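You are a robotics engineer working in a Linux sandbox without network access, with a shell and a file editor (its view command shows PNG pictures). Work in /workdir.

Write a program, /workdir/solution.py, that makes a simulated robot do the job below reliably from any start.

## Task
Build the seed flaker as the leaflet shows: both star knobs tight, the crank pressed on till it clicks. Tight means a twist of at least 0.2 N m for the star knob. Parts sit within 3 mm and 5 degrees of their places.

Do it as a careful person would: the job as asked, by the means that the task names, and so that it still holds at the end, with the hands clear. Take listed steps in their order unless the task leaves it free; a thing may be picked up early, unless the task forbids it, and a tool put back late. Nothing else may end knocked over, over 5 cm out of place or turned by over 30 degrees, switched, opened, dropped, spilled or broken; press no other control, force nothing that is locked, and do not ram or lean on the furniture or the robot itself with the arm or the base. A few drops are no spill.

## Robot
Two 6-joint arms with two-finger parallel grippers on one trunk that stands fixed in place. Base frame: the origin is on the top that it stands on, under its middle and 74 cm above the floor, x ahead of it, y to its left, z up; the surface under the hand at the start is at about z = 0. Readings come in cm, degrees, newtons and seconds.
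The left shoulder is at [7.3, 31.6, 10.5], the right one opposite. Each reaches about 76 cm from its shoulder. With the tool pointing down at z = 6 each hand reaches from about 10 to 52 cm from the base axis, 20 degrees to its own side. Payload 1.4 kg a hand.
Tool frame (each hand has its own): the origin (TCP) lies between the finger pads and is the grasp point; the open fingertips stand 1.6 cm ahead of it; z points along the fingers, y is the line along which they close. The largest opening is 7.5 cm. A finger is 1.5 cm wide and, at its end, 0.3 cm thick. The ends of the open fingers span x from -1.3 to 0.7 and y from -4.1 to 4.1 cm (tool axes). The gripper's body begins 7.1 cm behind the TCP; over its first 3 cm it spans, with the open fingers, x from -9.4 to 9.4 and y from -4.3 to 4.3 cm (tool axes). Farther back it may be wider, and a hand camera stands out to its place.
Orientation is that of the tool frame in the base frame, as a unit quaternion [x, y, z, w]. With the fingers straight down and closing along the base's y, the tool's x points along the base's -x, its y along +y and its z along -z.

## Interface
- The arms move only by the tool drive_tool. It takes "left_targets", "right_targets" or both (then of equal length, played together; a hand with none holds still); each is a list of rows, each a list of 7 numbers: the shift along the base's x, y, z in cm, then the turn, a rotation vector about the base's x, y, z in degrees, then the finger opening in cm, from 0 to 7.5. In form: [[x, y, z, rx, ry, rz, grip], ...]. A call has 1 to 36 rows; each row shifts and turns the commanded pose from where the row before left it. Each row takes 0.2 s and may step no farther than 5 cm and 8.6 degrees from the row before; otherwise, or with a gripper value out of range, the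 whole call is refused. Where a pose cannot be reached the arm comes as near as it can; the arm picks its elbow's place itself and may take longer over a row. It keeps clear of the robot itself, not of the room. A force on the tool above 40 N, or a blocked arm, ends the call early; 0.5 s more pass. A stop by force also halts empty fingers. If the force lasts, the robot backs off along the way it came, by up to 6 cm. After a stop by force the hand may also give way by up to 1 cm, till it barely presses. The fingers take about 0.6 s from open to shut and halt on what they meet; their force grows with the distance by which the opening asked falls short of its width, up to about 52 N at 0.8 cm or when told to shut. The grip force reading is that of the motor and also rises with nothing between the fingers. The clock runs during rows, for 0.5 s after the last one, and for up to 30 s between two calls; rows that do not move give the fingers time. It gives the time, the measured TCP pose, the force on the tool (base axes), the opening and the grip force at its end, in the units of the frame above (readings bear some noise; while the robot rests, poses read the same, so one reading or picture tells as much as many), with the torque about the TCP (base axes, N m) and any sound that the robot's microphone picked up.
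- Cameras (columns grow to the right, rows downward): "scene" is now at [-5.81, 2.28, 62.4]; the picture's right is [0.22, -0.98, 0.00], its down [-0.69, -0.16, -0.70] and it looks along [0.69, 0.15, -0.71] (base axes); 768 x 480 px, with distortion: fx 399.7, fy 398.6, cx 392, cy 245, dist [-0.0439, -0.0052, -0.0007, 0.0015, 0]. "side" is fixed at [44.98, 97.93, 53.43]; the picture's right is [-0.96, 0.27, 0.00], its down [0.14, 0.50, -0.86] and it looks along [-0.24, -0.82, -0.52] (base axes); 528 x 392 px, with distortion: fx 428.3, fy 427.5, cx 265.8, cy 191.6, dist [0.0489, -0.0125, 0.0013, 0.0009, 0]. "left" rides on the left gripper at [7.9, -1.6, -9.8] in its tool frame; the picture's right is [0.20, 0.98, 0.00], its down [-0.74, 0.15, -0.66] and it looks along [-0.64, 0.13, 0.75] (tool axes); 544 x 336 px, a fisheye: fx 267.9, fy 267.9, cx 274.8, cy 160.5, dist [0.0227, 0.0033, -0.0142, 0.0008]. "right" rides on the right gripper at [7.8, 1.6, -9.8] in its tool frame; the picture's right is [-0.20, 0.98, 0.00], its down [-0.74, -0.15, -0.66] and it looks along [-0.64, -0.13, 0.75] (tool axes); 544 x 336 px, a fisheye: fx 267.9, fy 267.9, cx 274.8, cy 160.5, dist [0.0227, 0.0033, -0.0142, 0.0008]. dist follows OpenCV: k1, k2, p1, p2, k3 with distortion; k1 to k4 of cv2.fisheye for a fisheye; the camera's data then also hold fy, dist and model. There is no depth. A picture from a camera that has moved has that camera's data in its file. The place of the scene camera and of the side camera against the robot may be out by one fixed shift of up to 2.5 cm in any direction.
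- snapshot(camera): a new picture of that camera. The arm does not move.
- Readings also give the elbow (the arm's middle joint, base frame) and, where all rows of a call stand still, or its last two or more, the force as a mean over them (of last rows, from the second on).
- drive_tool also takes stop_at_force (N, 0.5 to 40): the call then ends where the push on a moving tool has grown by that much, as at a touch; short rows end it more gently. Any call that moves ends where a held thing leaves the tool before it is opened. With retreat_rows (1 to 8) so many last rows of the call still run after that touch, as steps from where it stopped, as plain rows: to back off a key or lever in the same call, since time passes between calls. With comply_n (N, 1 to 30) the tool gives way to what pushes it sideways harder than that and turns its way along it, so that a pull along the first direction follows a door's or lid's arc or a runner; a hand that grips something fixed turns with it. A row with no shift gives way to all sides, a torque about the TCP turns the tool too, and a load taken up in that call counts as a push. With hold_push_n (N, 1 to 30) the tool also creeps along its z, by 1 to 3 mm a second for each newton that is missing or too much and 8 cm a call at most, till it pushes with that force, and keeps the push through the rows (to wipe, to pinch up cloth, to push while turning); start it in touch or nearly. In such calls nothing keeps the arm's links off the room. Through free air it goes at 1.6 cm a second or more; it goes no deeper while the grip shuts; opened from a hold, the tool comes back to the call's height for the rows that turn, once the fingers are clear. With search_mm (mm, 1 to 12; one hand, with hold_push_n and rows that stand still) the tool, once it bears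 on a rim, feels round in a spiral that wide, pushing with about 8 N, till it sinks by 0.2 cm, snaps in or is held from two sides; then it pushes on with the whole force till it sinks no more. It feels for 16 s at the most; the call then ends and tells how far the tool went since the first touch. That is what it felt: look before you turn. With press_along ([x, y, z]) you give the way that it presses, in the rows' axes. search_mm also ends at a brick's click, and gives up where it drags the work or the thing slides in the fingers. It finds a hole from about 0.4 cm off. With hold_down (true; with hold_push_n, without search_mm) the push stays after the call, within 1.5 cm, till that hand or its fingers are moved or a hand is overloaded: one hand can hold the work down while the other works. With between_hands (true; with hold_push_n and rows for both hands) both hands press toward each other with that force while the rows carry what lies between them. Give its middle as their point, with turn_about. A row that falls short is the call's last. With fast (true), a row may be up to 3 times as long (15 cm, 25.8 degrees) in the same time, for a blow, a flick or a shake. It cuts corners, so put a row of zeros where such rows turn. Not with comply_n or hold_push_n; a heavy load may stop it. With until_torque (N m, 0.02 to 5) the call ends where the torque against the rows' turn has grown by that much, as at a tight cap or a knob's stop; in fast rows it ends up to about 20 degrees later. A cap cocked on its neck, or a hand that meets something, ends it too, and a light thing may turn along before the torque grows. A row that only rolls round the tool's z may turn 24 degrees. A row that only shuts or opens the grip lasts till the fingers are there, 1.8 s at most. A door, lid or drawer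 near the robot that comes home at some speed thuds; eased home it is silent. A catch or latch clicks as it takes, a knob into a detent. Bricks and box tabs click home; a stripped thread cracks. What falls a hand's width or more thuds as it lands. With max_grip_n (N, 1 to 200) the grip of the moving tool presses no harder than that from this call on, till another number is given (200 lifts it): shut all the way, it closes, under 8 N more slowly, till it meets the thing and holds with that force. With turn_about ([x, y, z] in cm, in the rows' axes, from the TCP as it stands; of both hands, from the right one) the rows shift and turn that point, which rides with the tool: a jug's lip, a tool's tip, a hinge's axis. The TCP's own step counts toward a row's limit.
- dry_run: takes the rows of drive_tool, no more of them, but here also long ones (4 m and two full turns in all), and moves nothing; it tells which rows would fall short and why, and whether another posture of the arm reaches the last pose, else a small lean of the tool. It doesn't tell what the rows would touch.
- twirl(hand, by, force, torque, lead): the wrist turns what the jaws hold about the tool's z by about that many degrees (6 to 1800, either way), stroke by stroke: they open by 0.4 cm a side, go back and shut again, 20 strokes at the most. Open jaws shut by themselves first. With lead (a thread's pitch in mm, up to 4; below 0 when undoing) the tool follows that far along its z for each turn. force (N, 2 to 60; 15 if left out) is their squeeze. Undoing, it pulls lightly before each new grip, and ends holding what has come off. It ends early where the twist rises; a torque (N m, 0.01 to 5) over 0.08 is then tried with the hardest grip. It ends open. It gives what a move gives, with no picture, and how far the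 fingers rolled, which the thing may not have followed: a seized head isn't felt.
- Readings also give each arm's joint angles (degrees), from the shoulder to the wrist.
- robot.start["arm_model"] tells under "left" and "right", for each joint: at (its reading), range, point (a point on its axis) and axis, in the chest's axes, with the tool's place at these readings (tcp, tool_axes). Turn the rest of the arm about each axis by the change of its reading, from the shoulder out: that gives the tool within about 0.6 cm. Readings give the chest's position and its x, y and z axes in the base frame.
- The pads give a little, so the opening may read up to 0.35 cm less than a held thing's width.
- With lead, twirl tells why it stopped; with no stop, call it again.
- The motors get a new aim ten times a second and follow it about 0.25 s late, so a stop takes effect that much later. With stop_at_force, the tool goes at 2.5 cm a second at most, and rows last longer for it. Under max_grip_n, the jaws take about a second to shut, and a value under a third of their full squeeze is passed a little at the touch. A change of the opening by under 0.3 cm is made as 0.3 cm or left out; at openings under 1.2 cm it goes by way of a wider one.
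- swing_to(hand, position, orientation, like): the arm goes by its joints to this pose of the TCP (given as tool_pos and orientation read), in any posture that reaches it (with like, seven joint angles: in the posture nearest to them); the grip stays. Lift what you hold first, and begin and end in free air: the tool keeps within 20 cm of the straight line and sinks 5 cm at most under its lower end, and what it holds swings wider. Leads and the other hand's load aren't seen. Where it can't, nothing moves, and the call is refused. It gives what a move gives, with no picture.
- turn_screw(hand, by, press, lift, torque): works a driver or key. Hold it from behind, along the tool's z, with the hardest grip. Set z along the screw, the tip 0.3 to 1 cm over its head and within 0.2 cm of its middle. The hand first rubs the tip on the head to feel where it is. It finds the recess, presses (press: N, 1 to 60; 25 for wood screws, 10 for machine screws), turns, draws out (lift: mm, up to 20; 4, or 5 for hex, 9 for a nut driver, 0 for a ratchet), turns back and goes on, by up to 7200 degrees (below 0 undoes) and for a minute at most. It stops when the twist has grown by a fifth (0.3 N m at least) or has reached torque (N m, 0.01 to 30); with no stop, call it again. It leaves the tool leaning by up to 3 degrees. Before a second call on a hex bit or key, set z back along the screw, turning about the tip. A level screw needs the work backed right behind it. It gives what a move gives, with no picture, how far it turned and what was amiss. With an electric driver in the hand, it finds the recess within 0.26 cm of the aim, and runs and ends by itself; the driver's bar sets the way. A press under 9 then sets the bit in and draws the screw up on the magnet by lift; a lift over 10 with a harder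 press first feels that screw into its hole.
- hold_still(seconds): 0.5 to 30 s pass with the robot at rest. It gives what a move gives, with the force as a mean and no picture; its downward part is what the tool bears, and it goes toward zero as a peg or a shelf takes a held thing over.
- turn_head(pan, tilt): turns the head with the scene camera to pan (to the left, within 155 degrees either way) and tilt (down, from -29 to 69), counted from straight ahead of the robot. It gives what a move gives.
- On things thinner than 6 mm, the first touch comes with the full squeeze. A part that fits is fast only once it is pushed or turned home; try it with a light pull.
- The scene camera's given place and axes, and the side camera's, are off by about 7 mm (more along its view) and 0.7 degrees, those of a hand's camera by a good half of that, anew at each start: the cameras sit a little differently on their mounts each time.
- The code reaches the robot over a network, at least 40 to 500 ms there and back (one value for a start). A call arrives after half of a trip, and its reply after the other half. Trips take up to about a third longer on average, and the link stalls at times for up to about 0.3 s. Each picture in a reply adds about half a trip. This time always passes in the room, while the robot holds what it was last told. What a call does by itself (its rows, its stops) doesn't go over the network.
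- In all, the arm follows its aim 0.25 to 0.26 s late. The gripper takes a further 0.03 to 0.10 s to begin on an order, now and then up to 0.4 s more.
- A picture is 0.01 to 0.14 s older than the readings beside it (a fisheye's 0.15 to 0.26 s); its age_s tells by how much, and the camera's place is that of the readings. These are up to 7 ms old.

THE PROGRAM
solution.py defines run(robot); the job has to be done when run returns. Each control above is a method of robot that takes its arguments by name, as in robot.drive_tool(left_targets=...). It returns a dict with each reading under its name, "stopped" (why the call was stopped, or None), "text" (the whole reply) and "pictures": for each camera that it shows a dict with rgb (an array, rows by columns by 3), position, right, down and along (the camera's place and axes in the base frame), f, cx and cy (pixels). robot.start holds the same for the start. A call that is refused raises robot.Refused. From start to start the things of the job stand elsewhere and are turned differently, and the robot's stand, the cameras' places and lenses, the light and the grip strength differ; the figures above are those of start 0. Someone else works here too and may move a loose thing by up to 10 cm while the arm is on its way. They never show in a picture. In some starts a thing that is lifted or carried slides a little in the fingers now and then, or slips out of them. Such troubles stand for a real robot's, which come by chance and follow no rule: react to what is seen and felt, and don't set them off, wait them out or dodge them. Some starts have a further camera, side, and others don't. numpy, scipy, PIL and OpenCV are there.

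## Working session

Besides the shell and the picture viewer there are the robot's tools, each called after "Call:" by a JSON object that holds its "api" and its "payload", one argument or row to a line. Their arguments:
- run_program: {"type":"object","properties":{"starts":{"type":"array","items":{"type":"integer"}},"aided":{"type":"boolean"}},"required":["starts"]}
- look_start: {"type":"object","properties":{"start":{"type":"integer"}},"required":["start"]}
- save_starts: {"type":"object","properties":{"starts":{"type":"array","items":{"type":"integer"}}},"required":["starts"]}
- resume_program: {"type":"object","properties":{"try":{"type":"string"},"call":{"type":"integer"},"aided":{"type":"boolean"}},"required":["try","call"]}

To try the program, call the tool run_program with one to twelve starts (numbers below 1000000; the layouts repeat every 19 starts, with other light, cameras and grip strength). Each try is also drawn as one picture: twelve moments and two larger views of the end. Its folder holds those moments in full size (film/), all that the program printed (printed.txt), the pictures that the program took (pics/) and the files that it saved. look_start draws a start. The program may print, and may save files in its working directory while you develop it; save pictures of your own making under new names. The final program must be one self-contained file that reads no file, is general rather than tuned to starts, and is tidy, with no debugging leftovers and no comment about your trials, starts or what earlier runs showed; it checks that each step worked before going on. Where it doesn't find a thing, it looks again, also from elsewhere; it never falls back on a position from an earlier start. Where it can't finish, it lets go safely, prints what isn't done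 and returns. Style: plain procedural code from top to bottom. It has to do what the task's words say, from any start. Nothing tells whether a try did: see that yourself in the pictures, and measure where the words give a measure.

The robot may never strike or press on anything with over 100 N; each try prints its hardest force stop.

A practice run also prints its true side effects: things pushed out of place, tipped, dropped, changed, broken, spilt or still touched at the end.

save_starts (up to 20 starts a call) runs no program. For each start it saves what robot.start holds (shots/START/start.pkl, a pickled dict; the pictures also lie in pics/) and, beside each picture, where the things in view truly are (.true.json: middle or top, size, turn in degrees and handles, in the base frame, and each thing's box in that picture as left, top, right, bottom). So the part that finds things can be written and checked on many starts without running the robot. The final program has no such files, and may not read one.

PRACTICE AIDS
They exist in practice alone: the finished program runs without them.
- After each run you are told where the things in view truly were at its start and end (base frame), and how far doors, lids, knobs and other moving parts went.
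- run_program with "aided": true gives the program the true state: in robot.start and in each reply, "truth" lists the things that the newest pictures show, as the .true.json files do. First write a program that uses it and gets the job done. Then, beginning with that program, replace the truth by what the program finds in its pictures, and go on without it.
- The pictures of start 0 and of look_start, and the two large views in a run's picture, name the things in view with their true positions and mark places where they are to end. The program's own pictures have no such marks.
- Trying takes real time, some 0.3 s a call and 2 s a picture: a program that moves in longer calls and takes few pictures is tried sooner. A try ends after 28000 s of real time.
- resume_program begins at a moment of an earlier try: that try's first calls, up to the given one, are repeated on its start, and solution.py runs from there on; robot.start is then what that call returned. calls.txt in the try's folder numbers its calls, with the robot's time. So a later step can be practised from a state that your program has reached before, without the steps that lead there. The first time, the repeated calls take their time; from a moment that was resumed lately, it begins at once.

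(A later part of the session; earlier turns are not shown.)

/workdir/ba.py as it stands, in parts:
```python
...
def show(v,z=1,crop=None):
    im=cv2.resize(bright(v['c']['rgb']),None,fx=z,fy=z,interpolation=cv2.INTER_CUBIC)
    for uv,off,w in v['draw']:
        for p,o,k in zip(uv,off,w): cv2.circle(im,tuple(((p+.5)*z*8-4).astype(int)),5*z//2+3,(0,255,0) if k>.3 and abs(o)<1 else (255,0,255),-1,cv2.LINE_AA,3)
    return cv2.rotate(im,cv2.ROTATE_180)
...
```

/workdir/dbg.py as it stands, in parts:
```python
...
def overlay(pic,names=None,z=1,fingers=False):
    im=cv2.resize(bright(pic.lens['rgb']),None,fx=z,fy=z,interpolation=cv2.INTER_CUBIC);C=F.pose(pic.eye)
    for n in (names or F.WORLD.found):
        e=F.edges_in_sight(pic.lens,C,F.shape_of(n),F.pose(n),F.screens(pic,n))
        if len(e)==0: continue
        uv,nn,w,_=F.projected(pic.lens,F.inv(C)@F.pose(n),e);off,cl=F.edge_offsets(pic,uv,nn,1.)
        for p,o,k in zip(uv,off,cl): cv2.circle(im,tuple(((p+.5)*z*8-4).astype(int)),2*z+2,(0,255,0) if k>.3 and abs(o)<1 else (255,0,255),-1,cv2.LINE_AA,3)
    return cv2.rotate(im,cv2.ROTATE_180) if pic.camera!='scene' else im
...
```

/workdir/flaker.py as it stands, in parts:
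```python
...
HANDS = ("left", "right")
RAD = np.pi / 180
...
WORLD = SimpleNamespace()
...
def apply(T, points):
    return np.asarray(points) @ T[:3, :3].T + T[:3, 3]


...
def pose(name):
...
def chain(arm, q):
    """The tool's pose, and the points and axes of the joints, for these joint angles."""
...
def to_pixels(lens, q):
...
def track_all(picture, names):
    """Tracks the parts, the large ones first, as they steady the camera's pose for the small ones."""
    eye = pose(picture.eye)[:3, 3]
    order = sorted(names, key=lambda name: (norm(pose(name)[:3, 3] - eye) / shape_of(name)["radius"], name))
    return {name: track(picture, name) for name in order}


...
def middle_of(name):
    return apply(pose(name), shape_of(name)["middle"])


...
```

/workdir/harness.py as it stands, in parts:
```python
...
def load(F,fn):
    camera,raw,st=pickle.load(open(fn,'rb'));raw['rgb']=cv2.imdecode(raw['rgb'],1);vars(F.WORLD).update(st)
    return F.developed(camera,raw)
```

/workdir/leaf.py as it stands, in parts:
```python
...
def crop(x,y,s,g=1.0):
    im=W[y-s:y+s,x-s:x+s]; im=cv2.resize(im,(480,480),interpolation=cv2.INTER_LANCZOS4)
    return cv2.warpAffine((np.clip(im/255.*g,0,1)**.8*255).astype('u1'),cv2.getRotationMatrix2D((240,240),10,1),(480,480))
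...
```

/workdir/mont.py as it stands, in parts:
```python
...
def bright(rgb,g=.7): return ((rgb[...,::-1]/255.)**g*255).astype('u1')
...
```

```bash
cd /workdir && ./lg 027
```

```text
561 r14} t=1355 ([24.93, -37.0, 19.51], [-1.0, 0.3, -2.8], 7.5) 
562 l30} t=1362 ([42.96, -0.21, 5.31], [-4.0, 2.5, -0.2], 3.67) 
563 pic left |crank q0.77 c0.82 s6 a37 
563 over crank [ 0.24 -0.06 0.33 -0.3 0.27 0.1 ]
564 l9} t=1364 ([43.19, -0.27, 5.99], [0.7, -1.1, 1.6], 3.67) 
565 pic left |crank q0.74 c0.87 s3 a37 
565 over crank [-0.17 -0.11 -0.23 0.16 -0.45 0.22]
566 l8} t=1367 ([43.1, -0.22, 3.23], [-0.4, -1.7, 1.3], 2.07) 
567 l1} t=1368 ([43.1, -0.2, 3.22], [0.3, 0.1, 1.6], 0.42) 
567 at crank [-0.09 -0.05 -0.13 0.26 0.08 0.11] 0.42
568 l5} t=1370 ([42.91, 0.01, 5.88], [-3.8, 2.7, -2.4], 0.42) 
568 CHECK got
569 l16} t=1374 ([31.94, 4.31, 10.57], [0.0, -1.1, 0.3], 0.42) 
570 pic left |top q0.88 c0.92 s1 a28 |foot q0.73 c0.87 s1 a17 |side 2 q0.68 c0.91 s1 a16 |side 2 wide q0.82 c0.87 s1 a16 |crank q0.83 c0.90 s3 a31 |long roller q0.69 c0.77 s2 a13 |long roller wide q0.91 c0.77 s3 a14 |side 1 q0.61 c0.52 s0 a6 
571 pic right
572 r25} t=1385 ([23.06, -9.76, 18.57], [0.1, 0.5, -0.2], 7.5) 
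573 l9} t=1387 ([31.88, 5.55, 11.09], [-0.5, -0.6, 0.4], 0.42) 
574 pic left |top q0.88 c0.92 s1 a29 |foot q0.71 c0.76 s0 a14 |foot wide q0.70 c0.76 s0 a14 |long roller q0.90 c0.92 s1 a9 |side 2 q0.74 c0.82 s0 a17 |crank q0.79 c0.89 s0 a31 |side 1 q0.63 c0.52 s0 a7 |side 1 wide q0.57 c0.52 s1 a7 
575 pic right |foot q0.59 c0.79 s0 a22 |foot wide q0.65 c0.83 s1 a18 |side 2 q0.76 c0.73 s1 a8 |side 1 q0.82 c0.87 s1 a4 |top q0.85 c0.96 s1 a10 |crank q0.64 c0.85 s1 a19 |crank wide q0.68 c0.86 s1 a19 
575 line crank 0.10 [ 0. 1.76 -1.46] [1.76 1.54 0.85] [1. 1. 1. 1. 1. 1.]
576 l9} t=1390 ([31.74, 5.3, 11.18], [0.0, -0.3, 0.0], 0.42) 
576 line crank 0.30 [ 0. -1.14 -0.45] [1.14 0.43 0.74] [ True True True True True True]
577 l9} t=1393 ([31.72, 5.4, 11.27], [-0.9, -0.3, 0.5], 0.42) 
577 line crank 0.18 [ 0. -0.39 0.5 ] [0.5 0.49 0.37] [ True True True True True True]
578 l9} t=1395 ([31.89, 5.33, 11.08], [-0.5, -0.6, -0.5], 0.42) 
578 line crank 0.30 [ 0. 0.3 -1.33] [1.33 1.33 0.2 ] [ True True True True True True]
579 l9} t=1398 ([31.8, 5.47, 11.11], [-0.2, -0.7, 0.0], 0.42) 
579 line crank 0.15 [ 0. 0.56 -0.92] [0.92 1. 0.23] [False True True True False False]
580 l9} t=1400 ([31.85, 5.38, 11.25], [0.5, -0.7, 0.7], 0.42) 
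580 line crank 0.25 [0. 0.33 0.33] [0.33 0.27 0.09] [False True True True False False]
581 l6} t=1402 ([31.45, 5.72, 10.97], [-0.7, 0.5, -1.6], 0.42) 
581 entered crank 0.17 [ 0. -1.7 -1.38] [ 0.54 0.87 0.94 20.38 8.37 7.17]
582 pic right |foot q0.62 c0.78 s0 a21 |foot wide q0.65 c0.80 s1 a18 |side 2 q0.74 c0.78 s0 a8 |side 1 q0.82 c0.87 s0 a4 |top q0.85 c0.96 s0 a9 |crank q0.69 c0.90 s1 a19 |crank wide q0.78 c0.87 s1 a19 
583 l3} t=1404 ([31.69, 4.66, 10.94], [-1.7, 3.6, -1.1], 0.42) 
584 r19} t=1409 ([22.97, -12.06, 17.05], [-1.9, -1.5, -1.6], 7.5) 
585 pic right |foot q0.64 c0.85 s0 a19 |foot wide q0.63 c0.89 s1 a15 |side 2 q0.58 c0.78 s0 a4 |side 1 q0.69 c0.87 s0 a4 |crank q0.66 c0.87 s1 a18 |crank wide q0.72 c0.86 s0 a18 
586 l9} t=1412 ([31.77, 5.31, 11.3], [-0.2, -0.4, 0.7], 0.42) 
587 pic left |top q0.87 c0.93 s0 a31 |foot q0.68 c0.77 s0 a14 |foot wide q0.69 c0.77 s0 a14 |long roller q0.61 c0.92 s2 a9 |long roller wide q0.92 c0.77 s0 a9 |side 2 q0.69 c0.85 s0 a18 |side 2 wide q0.78 c0.85 s0 a15 |crank q0.83 c0.87 s2 a31 |side 1 q0.65 c0
588 pic right |foot q0.65 c0.84 s0 a18 |foot wide q0.66 c0.92 s0 a18 |side 2 q0.71 c0.77 s0 a5 |side 1 q0.70 c0.87 s0 a5 |crank q0.65 c0.89 s1 a18 |crank wide q0.72 c0.88 s0 a17 
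588 line crank 0.18 [ 0. -0.06 1.13] [1.13 1.07 0.22] [1. 1. 1. 1. 1. 1.]
589 l9} t=1415 ([31.84, 5.42, 11.12], [0.0, -1.2, 0.6], 0.42) 
589 line crank 0.07 [ 0. 1.68 -0.28] [1.68 1.15 0.52] [False True True True False False]
590 l9} t=1418 ([31.87, 5.28, 11.19], [-1.2, -0.4, -0.5], 0.42) 
590 line crank 0.21 [0. 0.81 0.17] [0.81 0.47 0.35] [ True True True True True True]
591 l9} t=1420 ([31.9, 5.27, 11.27], [-1.0, -1.5, 0.9], 0.42) 
591 line crank 0.24 [0. 0.83 1. ] [1. 0.92 0.35] [ True True True True True True]
592 l9} t=1423 ([31.79, 5.18, 11.19], [-1.1, 0.0, 0.8], 0.42) 
592 line crank 0.30 [ 0. -0.79 0.27] [0.79 0.29 0.5 ] [ True True True True True True]
593 l9} t=1425 ([31.83, 5.25, 10.91], [-1.1, 0.9, -1.1], 0.42) 
593 line crank 0.25 [ 0. 0.06 -2.57] [2.57 2.56 0.06] [ True False False False True True]
594 l9} t=1428 ([31.82, 5.3, 11.07], [-1.2, 0.1, 0.3], 0.42) 
594 line crank 0.19 [ 0. 0.47 -0.93] [0.93 0.96 0.2 ] [False True True True False False]
595 l9} t=1430 ([31.83, 5.21, 10.99], [-0.8, -0.7, -0.2], 0.42) 
595 line crank 0.27 [ 0. -0.08 -1.66] [1.66 1.7 0.19] [False True True True False False]
596 l9} t=1433 ([31.73, 5.32, 11.28], [-0.2, 0.4, 0.4], 0.42) 
596 line crank 0.16 [ 0. -0.16 0.98] [0.98 0.93 0.23] [False True True True False False]
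597 l6} t=1434 ([31.41, 5.66, 11.05], [1.0, -1.5, -0.1], 0.42) 
597 entered crank 0.25 [ 0. -1.99 -0.35] [ 0.92 1.57 1.75 28.56 14.37 12.62]
598 pic right |foot q0.65 c0.89 s1 a18 |foot wide q0.66 c0.91 s0 a15 |side 2 q0.66 c0.78 s0 a3 |side 1 q0.75 c0.87 s0 a6 |crank q0.65 c0.89 s0 a17 |crank wide q0.71 c0.90 s1 a17 
599 l3} t=1436 ([31.54, 4.61, 11.06], [-1.4, 3.3, -2.4], 0.42) 
600 pic right |foot q0.67 c0.89 s0 a18 |foot wide q0.68 c0.92 s0 a15 |side 2 q0.51 c0.78 s0 a4 BAD |side 1 q0.72 c0.87 s0 a6 |crank q0.64 c0.90 s2 a18 |crank wide q0.70 c0.89 s0 a19 
601 l9} t=1441 ([31.69, 5.17, 11.21], [-0.6, -0.5, -0.2], 0.42) 
602 pic left |top q0.86 c0.91 s1 a30 |foot q0.70 c0.57 s0 a16 |foot wide q0.70 c0.57 s0 a16 |long roller q0.70 c0.77 s0 a9 |long roller wide q0.88 c0.92 s1 a14 |side 2 q0.73 c0.86 s0 a18 |crank q0.83 c0.87 s2 a32 |side 1 q0.64 c0.53 s0 a7 |side 1 wide q0.65 c0
603 pic right |foot q0.64 c0.89 s0 a18 |foot wide q0.70 c0.91 s0 a15 |side 2 q0.53 c0.74 s0 a5 BAD |side 1 q0.72 c0.87 s0 a6 |crank q0.63 c0.89 s0 a17 |crank wide q0.70 c0.89 s0 a17 
603 line crank 0.43 [ 0. -1.63 -0.89] [1.63 0.9 1.13] [1. 1. 1. 1. 1. 1.]
604 l9} t=1445 ([31.59, 5.24, 11.4], [-0.7, -0.6, -0.5], 0.42) 
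604 line crank 0.33 [ 0. -1.59 0.58] [1.59 0.65 0.94] [ True True True True True True]
605 l9} t=1447 ([31.78, 5.29, 11.3], [-0.1, -0.8, -0.2], 0.42) 
605 line crank 0.31 [ 0. 0.39 -0.12] [0.39 0.33 0.07] [ True True True True True True]
606 l6} t=1449 ([31.4, 5.7, 11.11], [0.1, -2.0, 0.5], 0.42) 
606 entered crank 0.17 [ 0. -0.88 -1.23] [ 0.72 1.29 1.41 34.84 10.26 8.75]
607 pic right |foot q0.66 c0.92 s0 a18 |foot wide q0.69 c0.93 s0 a15 |side 2 q0.73 c0.76 s0 a3 |side 1 q0.75 c0.87 s0 a6 |crank q0.69 c0.86 s0 a17 |crank wide q0.71 c0.86 s0 a17 
608 l3} t=1451 ([31.57, 4.73, 11.04], [0.7, 1.3, -1.5], 0.42) 
609 pic right |foot q0.66 c0.91 s0 a18 |foot wide q0.70 c0.94 s0 a15 |side 2 q0.59 c0.78 s0 a4 |side 1 q0.74 c0.87 s0 a6 |crank q0.68 c0.89 s1 a18 |crank wide q0.70 c0.89 s1 a20 
610 l9} t=1455 ([31.75, 5.51, 11.33], [-1.6, -0.1, -0.2], 0.42) 
611 pic left |top q0.88 c0.89 s2 a30 |foot q0.75 c0.74 s0 a14 |long roller q0.77 c0.92 s0 a8 |side 2 q0.73 c0.88 s0 a18 |crank q0.85 c0.85 s2 a33 |side 1 q0.65 c0.52 s0 a8 |side 1 wide q0.54 c0.52 s1 a8 BAD
612 pic right |foot q0.65 c0.90 s0 a18 |foot wide q0.66 c0.91 s0 a18 |side 2 q0.65 c0.75 s0 a4 |side 1 q0.75 c0.87 s0 a6 |crank q0.68 c0.89 s0 a18 |crank wide q0.74 c0.89 s1 a18 
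612 line crank 0.08 [0. 1.88 0.01] [1.88 0.88 0.99] [1. 1. 1. 1. 1. 1.]
613 l9} t=1459 ([31.58, 5.24, 11.28], [-0.2, -0.3, 0.4], 0.42) 
613 line crank 0.30 [ 0. -1.03 -0.28] [1.03 0.33 0.71] [ True True True True True True]
614 l9} t=1462 ([31.67, 5.31, 11.13], [-1.0, 1.0, -0.7], 0.42) 
614 line crank 0.24 [ 0. 0.35 -1.71] [1.71 1.74 0.09] [ True True True True True True]
615 l9} t=1464 ([31.66, 5.31, 11.27], [0.3, 0.2, 1.1], 0.42) 
615 line crank 0.25 [ 0. 0.15 -0.33] [0.33 0.4 0.1 ] [False True True True False False]
616 l6} t=1466 ([31.25, 5.66, 11.19], [0.8, -0.8, -1.3], 0.42) 
616 entered crank 0.18 [ 0. -1.94 -0.39] [ 0.65 1.12 1.25 34.84 9.69 8.22]
617 pic right |foot q0.65 c0.91 s0 a18 |foot wide q0.67 c0.90 s0 a15 |side 2 q0.62 c0.73 s0 a3 |side 1 q0.79 c0.87 s0 a6 |crank q0.67 c0.92 s1 a17 |crank wide q0.73 c0.89 s0 a17 
618 l3} t=1468 ([31.33, 4.61, 11.09], [-1.6, 2.4, -2.0], 0.42) 
619 pic right |foot q0.67 c0.90 s0 a18 |foot wide q0.68 c0.93 s0 a15 |side 2 q0.56 c0.78 s0 a4 |side 1 q0.74 c0.87 s0 a6 |crank q0.69 c0.88 s1 a18 |crank wide q0.74 c0.88 s1 a19 
620 l9} t=1472 ([31.6, 5.34, 11.42], [-1.0, -0.2, 0.4], 0.42) 
621 pic left |top q0.88 c0.93 s1 a31 |foot q0.72 c0.70 s0 a15 |long roller q0.72 c0.92 s0 a9 |side 2 q0.72 c0.88 s0 a18 |crank q0.82 c0.89 s1 a33 |side 1 q0.64 c0.55 s0 a8 |side 1 wide q0.70 c0.55 s0 a8 
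622 pic right |foot q0.67 c0.91 s0 a18 |foot wide q0.67 c0.91 s0 a18 |side 2 q0.63 c0.78 s0 a4 |side 1 q0.74 c0.87 s0 a6 |crank q0.69 c0.88 s0 a17 |crank wide q0.72 c0.88 s0 a17 
622 line crank 0.20 [ 0. -0.41 0.81] [0.81 0.8 0.3 ] [1. 1. 1. 1. 1. 1.]
623 l9} t=1476 ([31.55, 5.33, 11.35], [-0.5, -0.7, 0.7], 0.42) 
623 line crank 0.21 [ 0. -0.72 -0.06] [0.72 0.2 0.51] [ True True True True True True]
624 l9} t=1478 ([31.59, 5.34, 11.19], [-0.2, 0.1, -0.5], 0.42) 
624 line crank 0.22 [ 0. -0.5 -1.46] [1.46 1.46 0.28] [ True False False False True True]
625 l9} t=1481 ([31.62, 5.28, 11.31], [-0.8, -1.7, 0.1], 0.42) 
625 line crank 0.29 [ 0. -0.69 -0.33] [0.69 0.32 0.41] [False True True True False False]
626 l9} t=1483 ([31.65, 5.32, 11.16], [-2.9, 2.8, -1.2], 0.42) 
626 line crank 0.22 [ 0. 0.28 -1.89] [1.89 1.92 0.03] [ True False False False True True]
627 l9} t=1486 ([31.75, 5.19, 11.47], [-0.1, -0.2, -0.5], 0.42) 
627 line crank 0.38 [ 0. -0.06 1.2 ] [1.2 1.14 0.22] [False True True True False False]
628 l9} t=1488 ([31.57, 5.36, 11.36], [0.0, 0.4, 0.1], 0.42) 
628 line crank 0.19 [ 0. -0.39 0.31] [0.39 0.27 0.34] [False True True True False False]
629 l6} t=1490 ([31.28, 5.67, 11.05], [0.2, -1.0, 0.3], 0.42) 
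629 entered crank 0.18 [ 0. -1.64 -2.25] [ 0.62 1.04 1.15 34.84 9.43 8.05]
630 pic right |foot q0.65 c0.92 s0 a18 |foot wide q0.66 c0.92 s0 a17 |side 2 q0.68 c0.76 s0 a4 |side 1 q0.79 c0.87 s0 a6 |crank q0.68 c0.91 s0 a17 |crank wide q0.75 c0.88 s1 a18 
631 l3} t=1492 ([31.34, 4.65, 10.81], [-1.4, 2.6, -1.7], 0.42) 
632 pic right |foot q0.66 c0.90 s0 a18 |foot wide q0.67 c0.91 s0 a16 |side 2 q0.60 c0.71 s0 a3 |side 1 q0.76 c0.87 s0 a6 |long roller q0.70 c0.16 s0 a3 |crank q0.74 c0.88 s1 a18 
633 l9} t=1496 ([31.58, 5.27, 11.28], [-0.6, 0.0, 0.6], 0.42) 
634 pic left |top q0.88 c0.91 s0 a30 |foot q0.72 c0.57 s0 a15 |foot wide q0.73 c0.57 s0 a15 |long roller q0.91 c0.77 s2 a9 |side 2 q0.75 c0.88 s0 a18 |crank q0.84 c0.87 s1 a33 |side 1 q0.66 c0.53 s0 a8 |side 1 wide q0.68 c0.53 s0 a8 
635 pic right |foot q0.68 c0.93 s0 a18 |foot wide q0.67 c0.93 s0 a16 |side 2 q0.71 c0.74 s0 a4 |side 1 q0.75 c0.87 s0 a6 |crank q0.69 c0.86 s1 a17 |crank wide q0.75 c0.87 s0 a18 
635 line crank 0.31 [ 0. -1.32 -0.91] [1.32 0.87 0.76] [1. 1. 1. 1. 1. 1.]
636 l9} t=1499 ([31.54, 5.27, 11.29], [0.1, -0.1, -0.1], 0.42) 
636 line crank 0.29 [ 0. -1.06 -0.74] [1.06 0.7 0.63] [ True True True True True True]
637 l9} t=1502 ([31.68, 5.34, 11.33], [-0.1, 0.2, 1.1], 0.42) 
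637 line crank 0.24 [ 0. 0.82 -0.62] [0.82 0.63 0.45] [ True True True True True True]
638 l9} t=1504 ([31.49, 5.34, 11.41], [-0.6, 0.9, 0.2], 0.42) 
638 line crank 0.21 [ 0. -0.95 0.37] [0.95 0.39 0.58] [ True True True True True True]
639 l9} t=1507 ([31.61, 5.31, 11.34], [0.0, 0.1, 1.2], 0.42) 
639 line crank 0.26 [ 0. -0.08 -0.3 ] [0.3 0.31 0.1 ] [ True True True True True True]
640 l6} t=1509 ([31.15, 5.68, 11.17], [-1.2, 1.3, -1.1], 0.42) 
640 entered crank 0.20 [ 0. -2.62 -1.14] [ 0.4 0.62 0.67 34.82 9.14 7.83]
641 pic right |foot q0.66 c0.91 s0 a18 |foot wide q0.67 c0.93 s0 a15 |side 2 q0.68 c0.72 s0 a3 |side 1 q0.76 c0.87 s0 a6 |crank q0.71 c0.90 s0 a17 |crank wide q0.72 c0.87 s0 a17 
642 l3} t=1510 ([31.26, 4.61, 11.07], [-1.9, 2.0, -2.5], 0.42) 
```

```bash
cd /workdir && cat > crop.py <<'E'
import sys,glob,harness,flaker as F,dbg,cv2,numpy as np
# crop.py run part half_px n...: zoomed crops about a part's origin, raw above and overlay below
run=glob.glob(f'runs/{sys.argv[1]}*')[0];part=sys.argv[2];h=int(sys.argv[3]);ims=[]
for n in sys.argv[4:]:
    p=harness.load(F,f'{run}/st/{int(n):04d}.pkl');z=4
    F.track_all(p,[k for k in F.WORLD.found if F.norm(F.middle_of(k)-F.middle_of(part))<12])
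    u,v=F.to_pixels(p.lens,F.apply(F.inv(F.pose(p.eye)),F.pose(part)[:3,3]))
    raw=cv2.resize(dbg.bright(p.lens['rgb']),None,fx=z,fy=z,interpolation=cv2.INTER_CUBIC);ov=dbg.overlay(p,None,z)
    if p.camera!='scene': ov=cv2.rotate(ov,cv2.ROTATE_180)
    c=[cv2.resize(cv2.getRectSubPix(i,(2*h*z,2*h*z),(float(u*z),float(v*z))),(400,400),interpolation=cv2.INTER_AREA) for i in (raw,ov)]
    ims.append(np.vstack([cv2.rotate(i,cv2.ROTATE_180) if p.camera!='scene' else i for i in c]))
cv2.imwrite('v/show.jpg',np.hstack(ims))
E
python3 crop.py 027 crank 65 565 570 574 582 && echo ok
```

```text
ok
```

View /workdir/v/show.jpg

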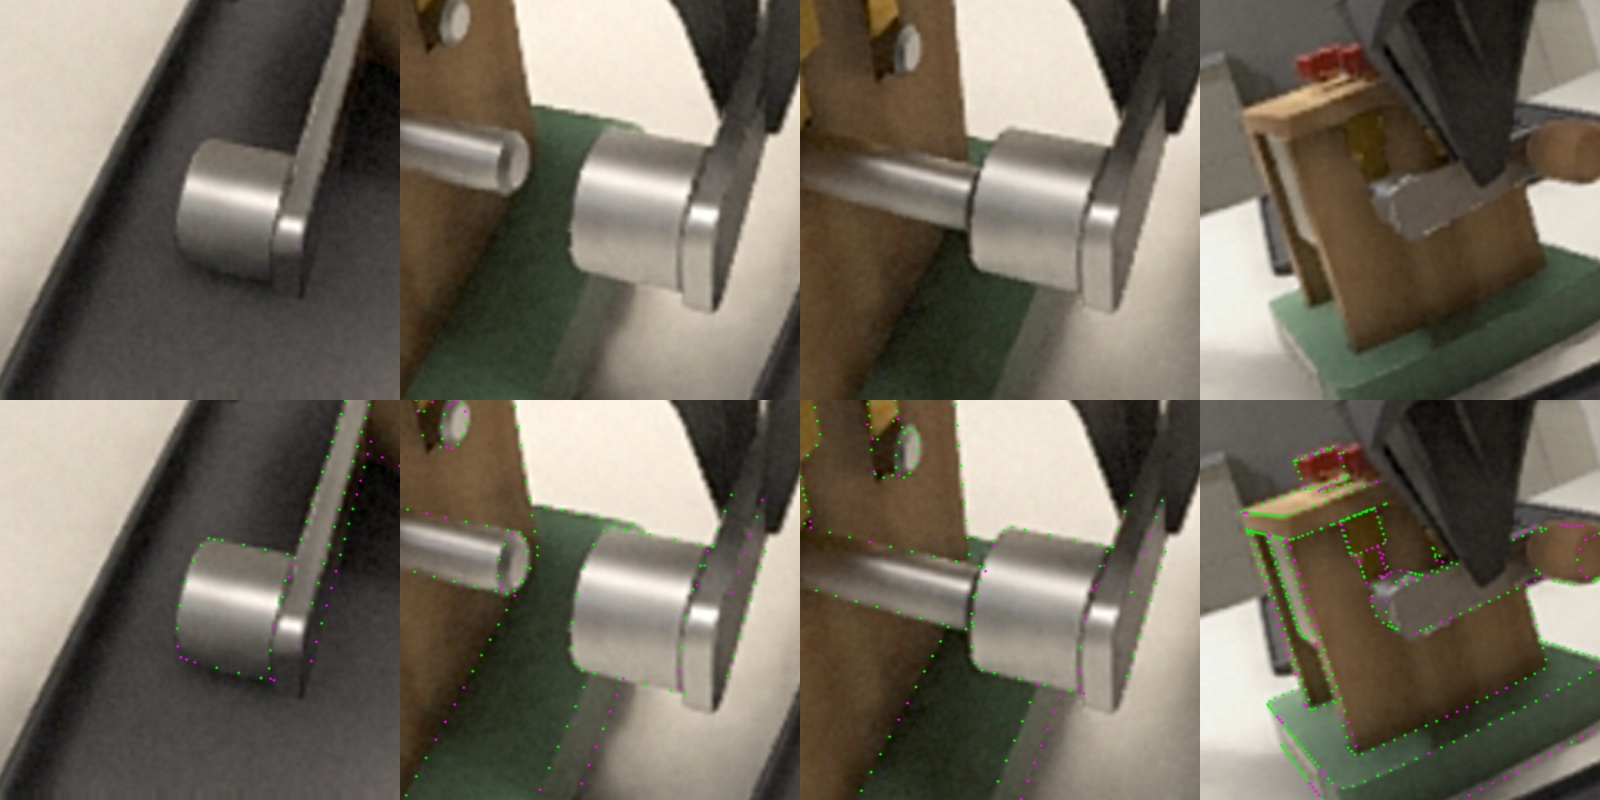

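```bash
cd /workdir && cat > t9.py <<'E'
import harness,flaker as F,numpy as np,pickle,glob
from flaker import *
harness.load(F,'runs/017_start0/st/0229.pkl')
D={h:[] for h in HANDS}
for f in sorted(glob.glob('runs/0[12]*/rec.pkl')):
  for n,d,fn in pickle.load(open(f,'rb')):
    for h,(a,q,holds,fo,to) in d.items():
      if a is None or norm(a-q)>14: continue
      T,p,ax=chain(WORLD.arms[h],q)
      tau=np.cross(ax,(T[:3,3]-p)/100)@fo+ax@to
      D[h].append(np.r_[q-a,tau])
for h in HANDS:
  d=np.array(D[h]);print(h,len(d))
  for j in range(6):
    k,c=np.polyfit(d[:,j],d[:,6+j],1);print(j,'K %.3f Nm/deg  %.0f Nm/rad c %.2f res %.3f range %.1f %.1f'%(k,k/RAD,c,np.std(d[:,6+j]-k*d[:,j]-c),d[:,j].min(),d[:,j].max()))
d=np.array(D['left'])
for j in range(6):
  i=np.argsort(-abs(d[:,6+j]))[:6];print(j,d[i,j],d[i,6+j])
E
python3 t9.py
```

```text
left 613
0 K 0.407 Nm/deg  23 Nm/rad c -0.02 res 0.336 range -5.0 4.0
1 K 0.281 Nm/deg  16 Nm/rad c -0.02 res 0.475 range -5.4 1.7
2 K 0.492 Nm/deg  28 Nm/rad c 0.33 res 0.580 range -7.7 2.3
3 K -0.089 Nm/deg  -5 Nm/rad c 0.20 res 0.342 range -4.6 6.6
4 K 0.103 Nm/deg  6 Nm/rad c -0.05 res 0.140 range -1.8 5.0
5 K 0.082 Nm/deg  5 Nm/rad c -0.01 res 0.083 range -6.3 5.4
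right 68
0 K 0.231 Nm/deg  13 Nm/rad c 0.09 res 0.298 range -2.8 0.5
1 K 0.126 Nm/deg  7 Nm/rad c -0.05 res 0.570 range -1.9 1.8
2 K 0.882 Nm/deg  51 Nm/rad c -0.06 res 0.581 range -1.3 1.7
3 K -0.376 Nm/deg  -22 Nm/rad c 0.15 res 0.521 range -0.9 1.7
4 K -0.018 Nm/deg  -1 Nm/rad c 0.00 res 0.114 range -1.0 1.4
5 K 0.059 Nm/deg  3 Nm/rad c 0.04 res 0.078 range -1.2 1.8
0 [-2.55 -2.82 -2.84 -2.19 -1.68 -1.05] [-3.5  -3.47 -2.99 -2.75 -2.68 -1.28]
1 [ 0.8   0.75  1.36  1.57 -1.44  0.74] [ 2.44  2.29  2.29  2.19 -2.16  2.12]
2 [1.98 2.32 1.92 2.23 1.74 1.59] [3.47 3.36 3.24 2.61 2.52 2.38]
3 [ 1.   -0.99  1.5   0.04 -0.14 -0.08] [1.44 1.18 1.13 1.1  1.05 0.97]
4 [ 5.03  3.03  3.14  4.28  4.83 -1.1 ] [ 1.07  0.91  0.8   0.73  0.73 -0.47]
5 [5.01 4.79 5.36 4.95 4.66 3.43] [0.79 0.77 0.56 0.55 0.53 0.53]
```

```bash
cd /workdir && cat >> t9.py <<'E'
print('diffs')
rows=[]
for f in sorted(glob.glob('runs/0[12]*/rec.pkl')):
  last=None
  for n,d,fn in pickle.load(open(f,'rb')):
    if 'left' not in d: continue
    a,q,holds,fo,to=d['left']
    if a is None: continue
    T,p,ax=chain(WORLD.arms['left'],q);tau=np.cross(ax,(T[:3,3]-p)/100)@fo+ax@to
    if last is not None and norm(q-last[0])<6 and norm(a-q)<12 and norm(last[1])<12: rows.append(np.r_[q-a-last[1],tau-last[2]])
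    last=q,q-a,tau
d=np.array(rows);print(len(d))
for j in range(6):
  m=abs(d[:,j])>np.percentile(abs(d[:,j]),88);r=d[m,6+j]/d[m,j];print(j,np.percentile(r,[15,50,85]),np.median(r)/RAD,abs(d[m,j]).mean())
E
python3 t9.py | tail -7
```

```text
344
0 [0.03 0.61 1.17] 34.81902283252939 0.6126710457393025
1 [-0.74  0.65  1.45] 37.24559013972866 0.7713348704926923
2 [0.23 1.09 1.61] 62.27317382048559 1.0962871792946824
3 [-0.6   0.08  0.42] 4.706576069793573 1.4535593130451623
4 [-0.34 -0.08  0.26] -4.663959430473753 0.9439936897441815
5 [-0.03  0.11  0.21] 6.504217340924491 0.9804367619348502
```

```bash
cd /workdir && cat > t9.py <<'E'
import harness,flaker as F,numpy as np,pickle,glob
from flaker import *
harness.load(F,'runs/017_start0/st/0229.pkl')
for f in sorted(glob.glob('runs/0[12]*/rec.pkl')):
  for n,d,fn in pickle.load(open(f,'rb')):
    if 'left' not in d: continue
    a,q,holds,fo,to=d['left']
    if a is None or norm(fo)<8.5: continue
    T,p,ax=chain(WORLD.arms['left'],q);tau=np.cross(ax,(T[:3,3]-p)/100)@fo+ax@to
    print(f[5:8],n,fo,q-a,tau)
E
python3 t9.py | tail -22
```

```text
013 28 [5.6, 0.8, -9.2] [-1.47  1.88  1.27 -9.07  1.43 29.79] [-1.68  1.61  0.56 -1.2   0.33  0.64]
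013 29 [2.9, 0.1, -10.7] [-0.99  1.75  1.32 -4.32  0.77  5.01] [-1.26  2.06  1.55 -0.75  0.08  0.79]
013 39 [2.2, 9.7, -7.8] [-2.19  0.63  1.74 -1.85  4.28  0.25] [-2.75  1.55  2.52  0.33  0.73  0.11]
013 48 [2.5, 10.9, -10.3] [-2.84  0.75  2.32 -2.36  3.14 -0.08] [-2.99  2.29  3.36  0.55  0.8  -0.02]
013 57 [5.1, 11.4, -7.5] [-2.82  0.94  1.75 -1.86  3.03  0.02] [-3.47  1.55  2.13  0.14  0.91 -0.03]
014 28 [2.9, -0.7, -21.0] [-1.33  1.6   1.45 -6.9   0.19 16.95] [-0.83  5.03  4.34 -0.34 -0.23  0.6 ]
014 29 [3.0, 0.2, -11.1] [-1.05  1.57  1.42 -4.56 -0.1   4.79] [-1.28  2.19  1.57 -0.81  0.02  0.77]
014 40 [1.0, 12.8, -9.3] [-2.55  0.27  1.98 -2.84  5.03  0.77] [-3.5   1.99  3.47  0.76  1.07  0.09]
014 41 [3.2, 8.3, -9.3] [-1.68  0.71  1.59 -2.59  4.83  1.64] [-2.68  1.84  2.38 -0.03  0.73  0.26]
025 347 [-1.0, 2.2, -11.7] [-0.02  0.8   1.92 -1.95  0.41  0.03] [-0.34  2.44  3.24  0.4   0.21 -0.1 ]
025 358 [-0.6, 1.2, -10.0] [-0.2   0.74  2.23 -2.13  0.39  0.39] [-0.21  2.12  2.61  0.17  0.06  0.02]
026 428 [-0.8, -0.1, 10.3] [-0.58 -1.44 -1.15  1.78  0.12  2.78] [-0.11 -2.16 -2.34  0.26  0.04  0.16]
026 429 [-0.8, 1.0, 9.0] [-0.44 -1.37 -1.22  1.85  0.46  3.55] [-0.52 -1.94 -1.95  0.34  0.28  0.28]
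```

```bash
cd /workdir && cat > src/87_crank.py <<'E'
def pressing(hand, q, point, force):
    """The motor angles to aim for so that the soft arm, held up at q, presses with that force at that point."""
    arm = WORLD.arms[hand]
    _, points, axes = chain(arm, q + arm.errors[:6])
    return q + np.cross(axes, point - points) @ force / 100 / STIFFNESS
E
sed -i 's/^PITCH = /STIFFNESS = np.array([1.4, 1.4, 1.4, 0.175, 0.175, 0.175])\nPITCH = /' src/50_motion.py
./mk 027 got "
        n='crank';h='left';seat=PLACES[n].seats[0];PLACES[n].bite=0.05;arm=WORLD.arms[h]
        enter(h,n,seat);r.check('on')
        for f in (0,2,4,6,8,10,12,14,16,19,22):
            out=offsets(h,n,seat,arm.q)[0]
            T=outward(n,out-.2)@seat_pose(n,seat)
            q=pressing(h,motors_for(h,T@inv(relative(n,h))),T[:3,3],outward(n,-f)[:3,3])
            st=play(h,[(q+arm.planned)/2,q,q,q]);log('push',f,'%.2f'%offsets(h,n,seat,arm.q)[0],offsets(h,n,seat,arm.q)[1],twist_of(inv(seat_pose(n,seat))@pose(n))[3:])
            if f in(4,10,16,22) or st: take(h);take('right')
            if st or 'heard' in WORLD.reply: break
        r.check('pushed')
"
```

```text
runs/027_start0 568
```

Call:
{"api": "resume_program", "payload": {
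  "try": "027_start0",
  "call": 568
}}

```text
start 0: the program ran to its end; ended at 1424 s after 34 calls; force stops 0; side effects: fl crank is still touched; picture: runs/028_start0/film.png
truly, at the start (base frame, cm): flaker foot middle [40.7, 20.4, 1.3], turned 85.0 degrees; flaker side middle [44.5, 45.5, 7.0], turned -90.0 degrees; guard panel middle [42.0, 55.2, 3.4], turned -90.0 degrees; bearing block middle [33.0, 44.0, 1.9], turned -90.0 degrees; bearing block middle [27.0, 44.0, 1.9], turned -90.0 degrees; flaker side middle [44.5, 39.0, 7.0], turned 90.0 degrees; guard panel middle [47.5, 55.2, 3.4], turned -90.0 degrees; bearing block middle [33.0, 38.2, 1.9], turned -90.0 degrees; bearing block middle [27.0, 38.2, 1.9], turned -90.0 degrees; long roller middle [26.5, -4.4, 2.0], turned 0.0 degrees; short roller middle [33.2, -3.0, 2.0], turned 0.0 degrees; flaker top middle [30.5, 54.5, 1.9], turned -90.0 degrees; seed hopper middle [49.7, -21.7, 3.9], turned -171.0 degrees; hopper lid middle [34.8, -22.0, 2.1], turned -90.0 degrees; flake drawer middle [44.4, -11.0, 2.2], turned -90.0 degrees; star knob middle [26.0, -17.5, 1.2], turned -90.0 degrees
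truly, at the end (base frame, cm): flaker foot middle [29.2, 16.1, 1.3], turned -81.0 degrees; flaker side middle [28.5, 20.2, 7.6], turned -80.0 degrees; guard panel middle [33.0, 17.0, 9.6], turned 99.0 degrees; bearing block middle [28.2, 12.3, 11.3], turned -81.0 degrees; bearing block middle [26.9, 20.1, 11.0], turned -80.0 degrees; flaker side middle [29.8, 12.3, 7.9], turned 99.0 degrees; guard panel middle [25.3, 15.8, 9.6], turned 100.0 degrees; bearing block middle [31.4, 12.7, 11.3], turned -81.0 degrees; bearing block middle [30.1, 20.6, 11.0], turned -80.0 degrees; long roller middle [27.8, 14.8, 9.2], turned -160.0 degrees; short roller middle [30.8, 16.6, 9.1], turned -159.0 degrees; flaker top middle [29.2, 16.4, 13.2], turned -80.0 degrees; seed hopper middle [49.7, -21.7, 3.9], turned -171.0 degrees; hopper lid middle [34.8, -22.0, 2.1], turned -90.0 degrees; flake drawer middle [44.4, -11.0, 2.2], turned -90.0 degrees; star knob middle [28.4, 20.5, 14.3], turned -60.0 degrees
```

```bash
cd /workdir && ./lg 028 578
```

```text
578 l9} t=1394 ([31.85, 5.37, 11.08], [-0.6, -0.6, 0.4], 0.42) 
578 line crank 0.28 [ 0. -0.55 -0.42] [0.55 0.46 0.46] [False True True True False False]
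579 l9} t=1397 ([31.93, 5.48, 11.14], [0.0, -0.5, 0.4], 0.42) 
579 line crank 0.20 [ 0. 1.04 -0.05] [1.04 0.46 0.58] [ True True True True True True]
580 l9} t=1399 ([31.84, 5.41, 11.05], [-1.0, -1.5, 0.6], 0.42) 
580 line crank 0.25 [ 0. -0.37 -0.82] [0.82 0.76 0.1 ] [ True True True True True True]
581 l9} t=1402 ([31.86, 5.38, 11.25], [0.9, -1.6, 0.4], 0.42) 
581 line crank 0.28 [ 0. -0.37 1.13] [1.13 1.08 0.38] [False True True True False False]
582 l9} t=1404 ([31.84, 5.39, 11.14], [0.4, -1.2, 0.5], 0.42) 
582 line crank 0.26 [ 0. -0.4 0.21] [0.4 0.13 0.53] [False True True True False False]
583 l6} t=1406 ([31.45, 5.7, 10.98], [-0.3, -0.2, -0.6], 0.42) 
583 entered crank 0.13 [ 0. -2.23 -0.63] [ 0.46 0.7 0.76 20.38 8.28 6.92]
583 CHECK on
584 l4} t=1407 ([31.52, 5.7, 10.97], [1.3, -3.1, -0.5], 0.42) 
585 l4} t=1409 ([31.49, 5.89, 10.9], [-0.7, -2.8, 1.2], 0.42) 
586 l4} t=1410 ([31.37, 6.05, 10.94], [1.5, -7.3, -0.4], 0.42) 
587 pic left
588 pic right
589 l4} t=1412 ([31.33, 6.16, 10.96], [0.8, -9.8, -0.8], 0.42) 
590 l4} t=1414 ([31.3, 6.22, 10.93], [0.7, -9.8, -1.0], 0.42) 
591 l4} t=1415 ([31.25, 6.32, 10.97], [1.3, -11.9, 0.3], 0.44) 
592 pic left
593 pic right
594 l4} t=1417 ([31.18, 6.44, 11.07], [2.3, -15.7, 1.9], 0.44) 
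595 l4} t=1418 ([31.16, 6.54, 11.11], [2.1, -16.6, 0.5], 0.44) 
596 l4} t=1420 ([31.12, 6.62, 11.17], [2.7, -17.0, 2.8], 0.44) 
597 pic left
598 pic right
599 l4} t=1422 ([31.05, 6.75, 11.22], [2.6, -21.6, 1.5], 0.44) 
600 l4} t=1423 ([31.0, 6.92, 11.3], [2.4, -24.1, 2.1], 0.44) 
601 pic left
602 pic right
602 CHECK pushed
```

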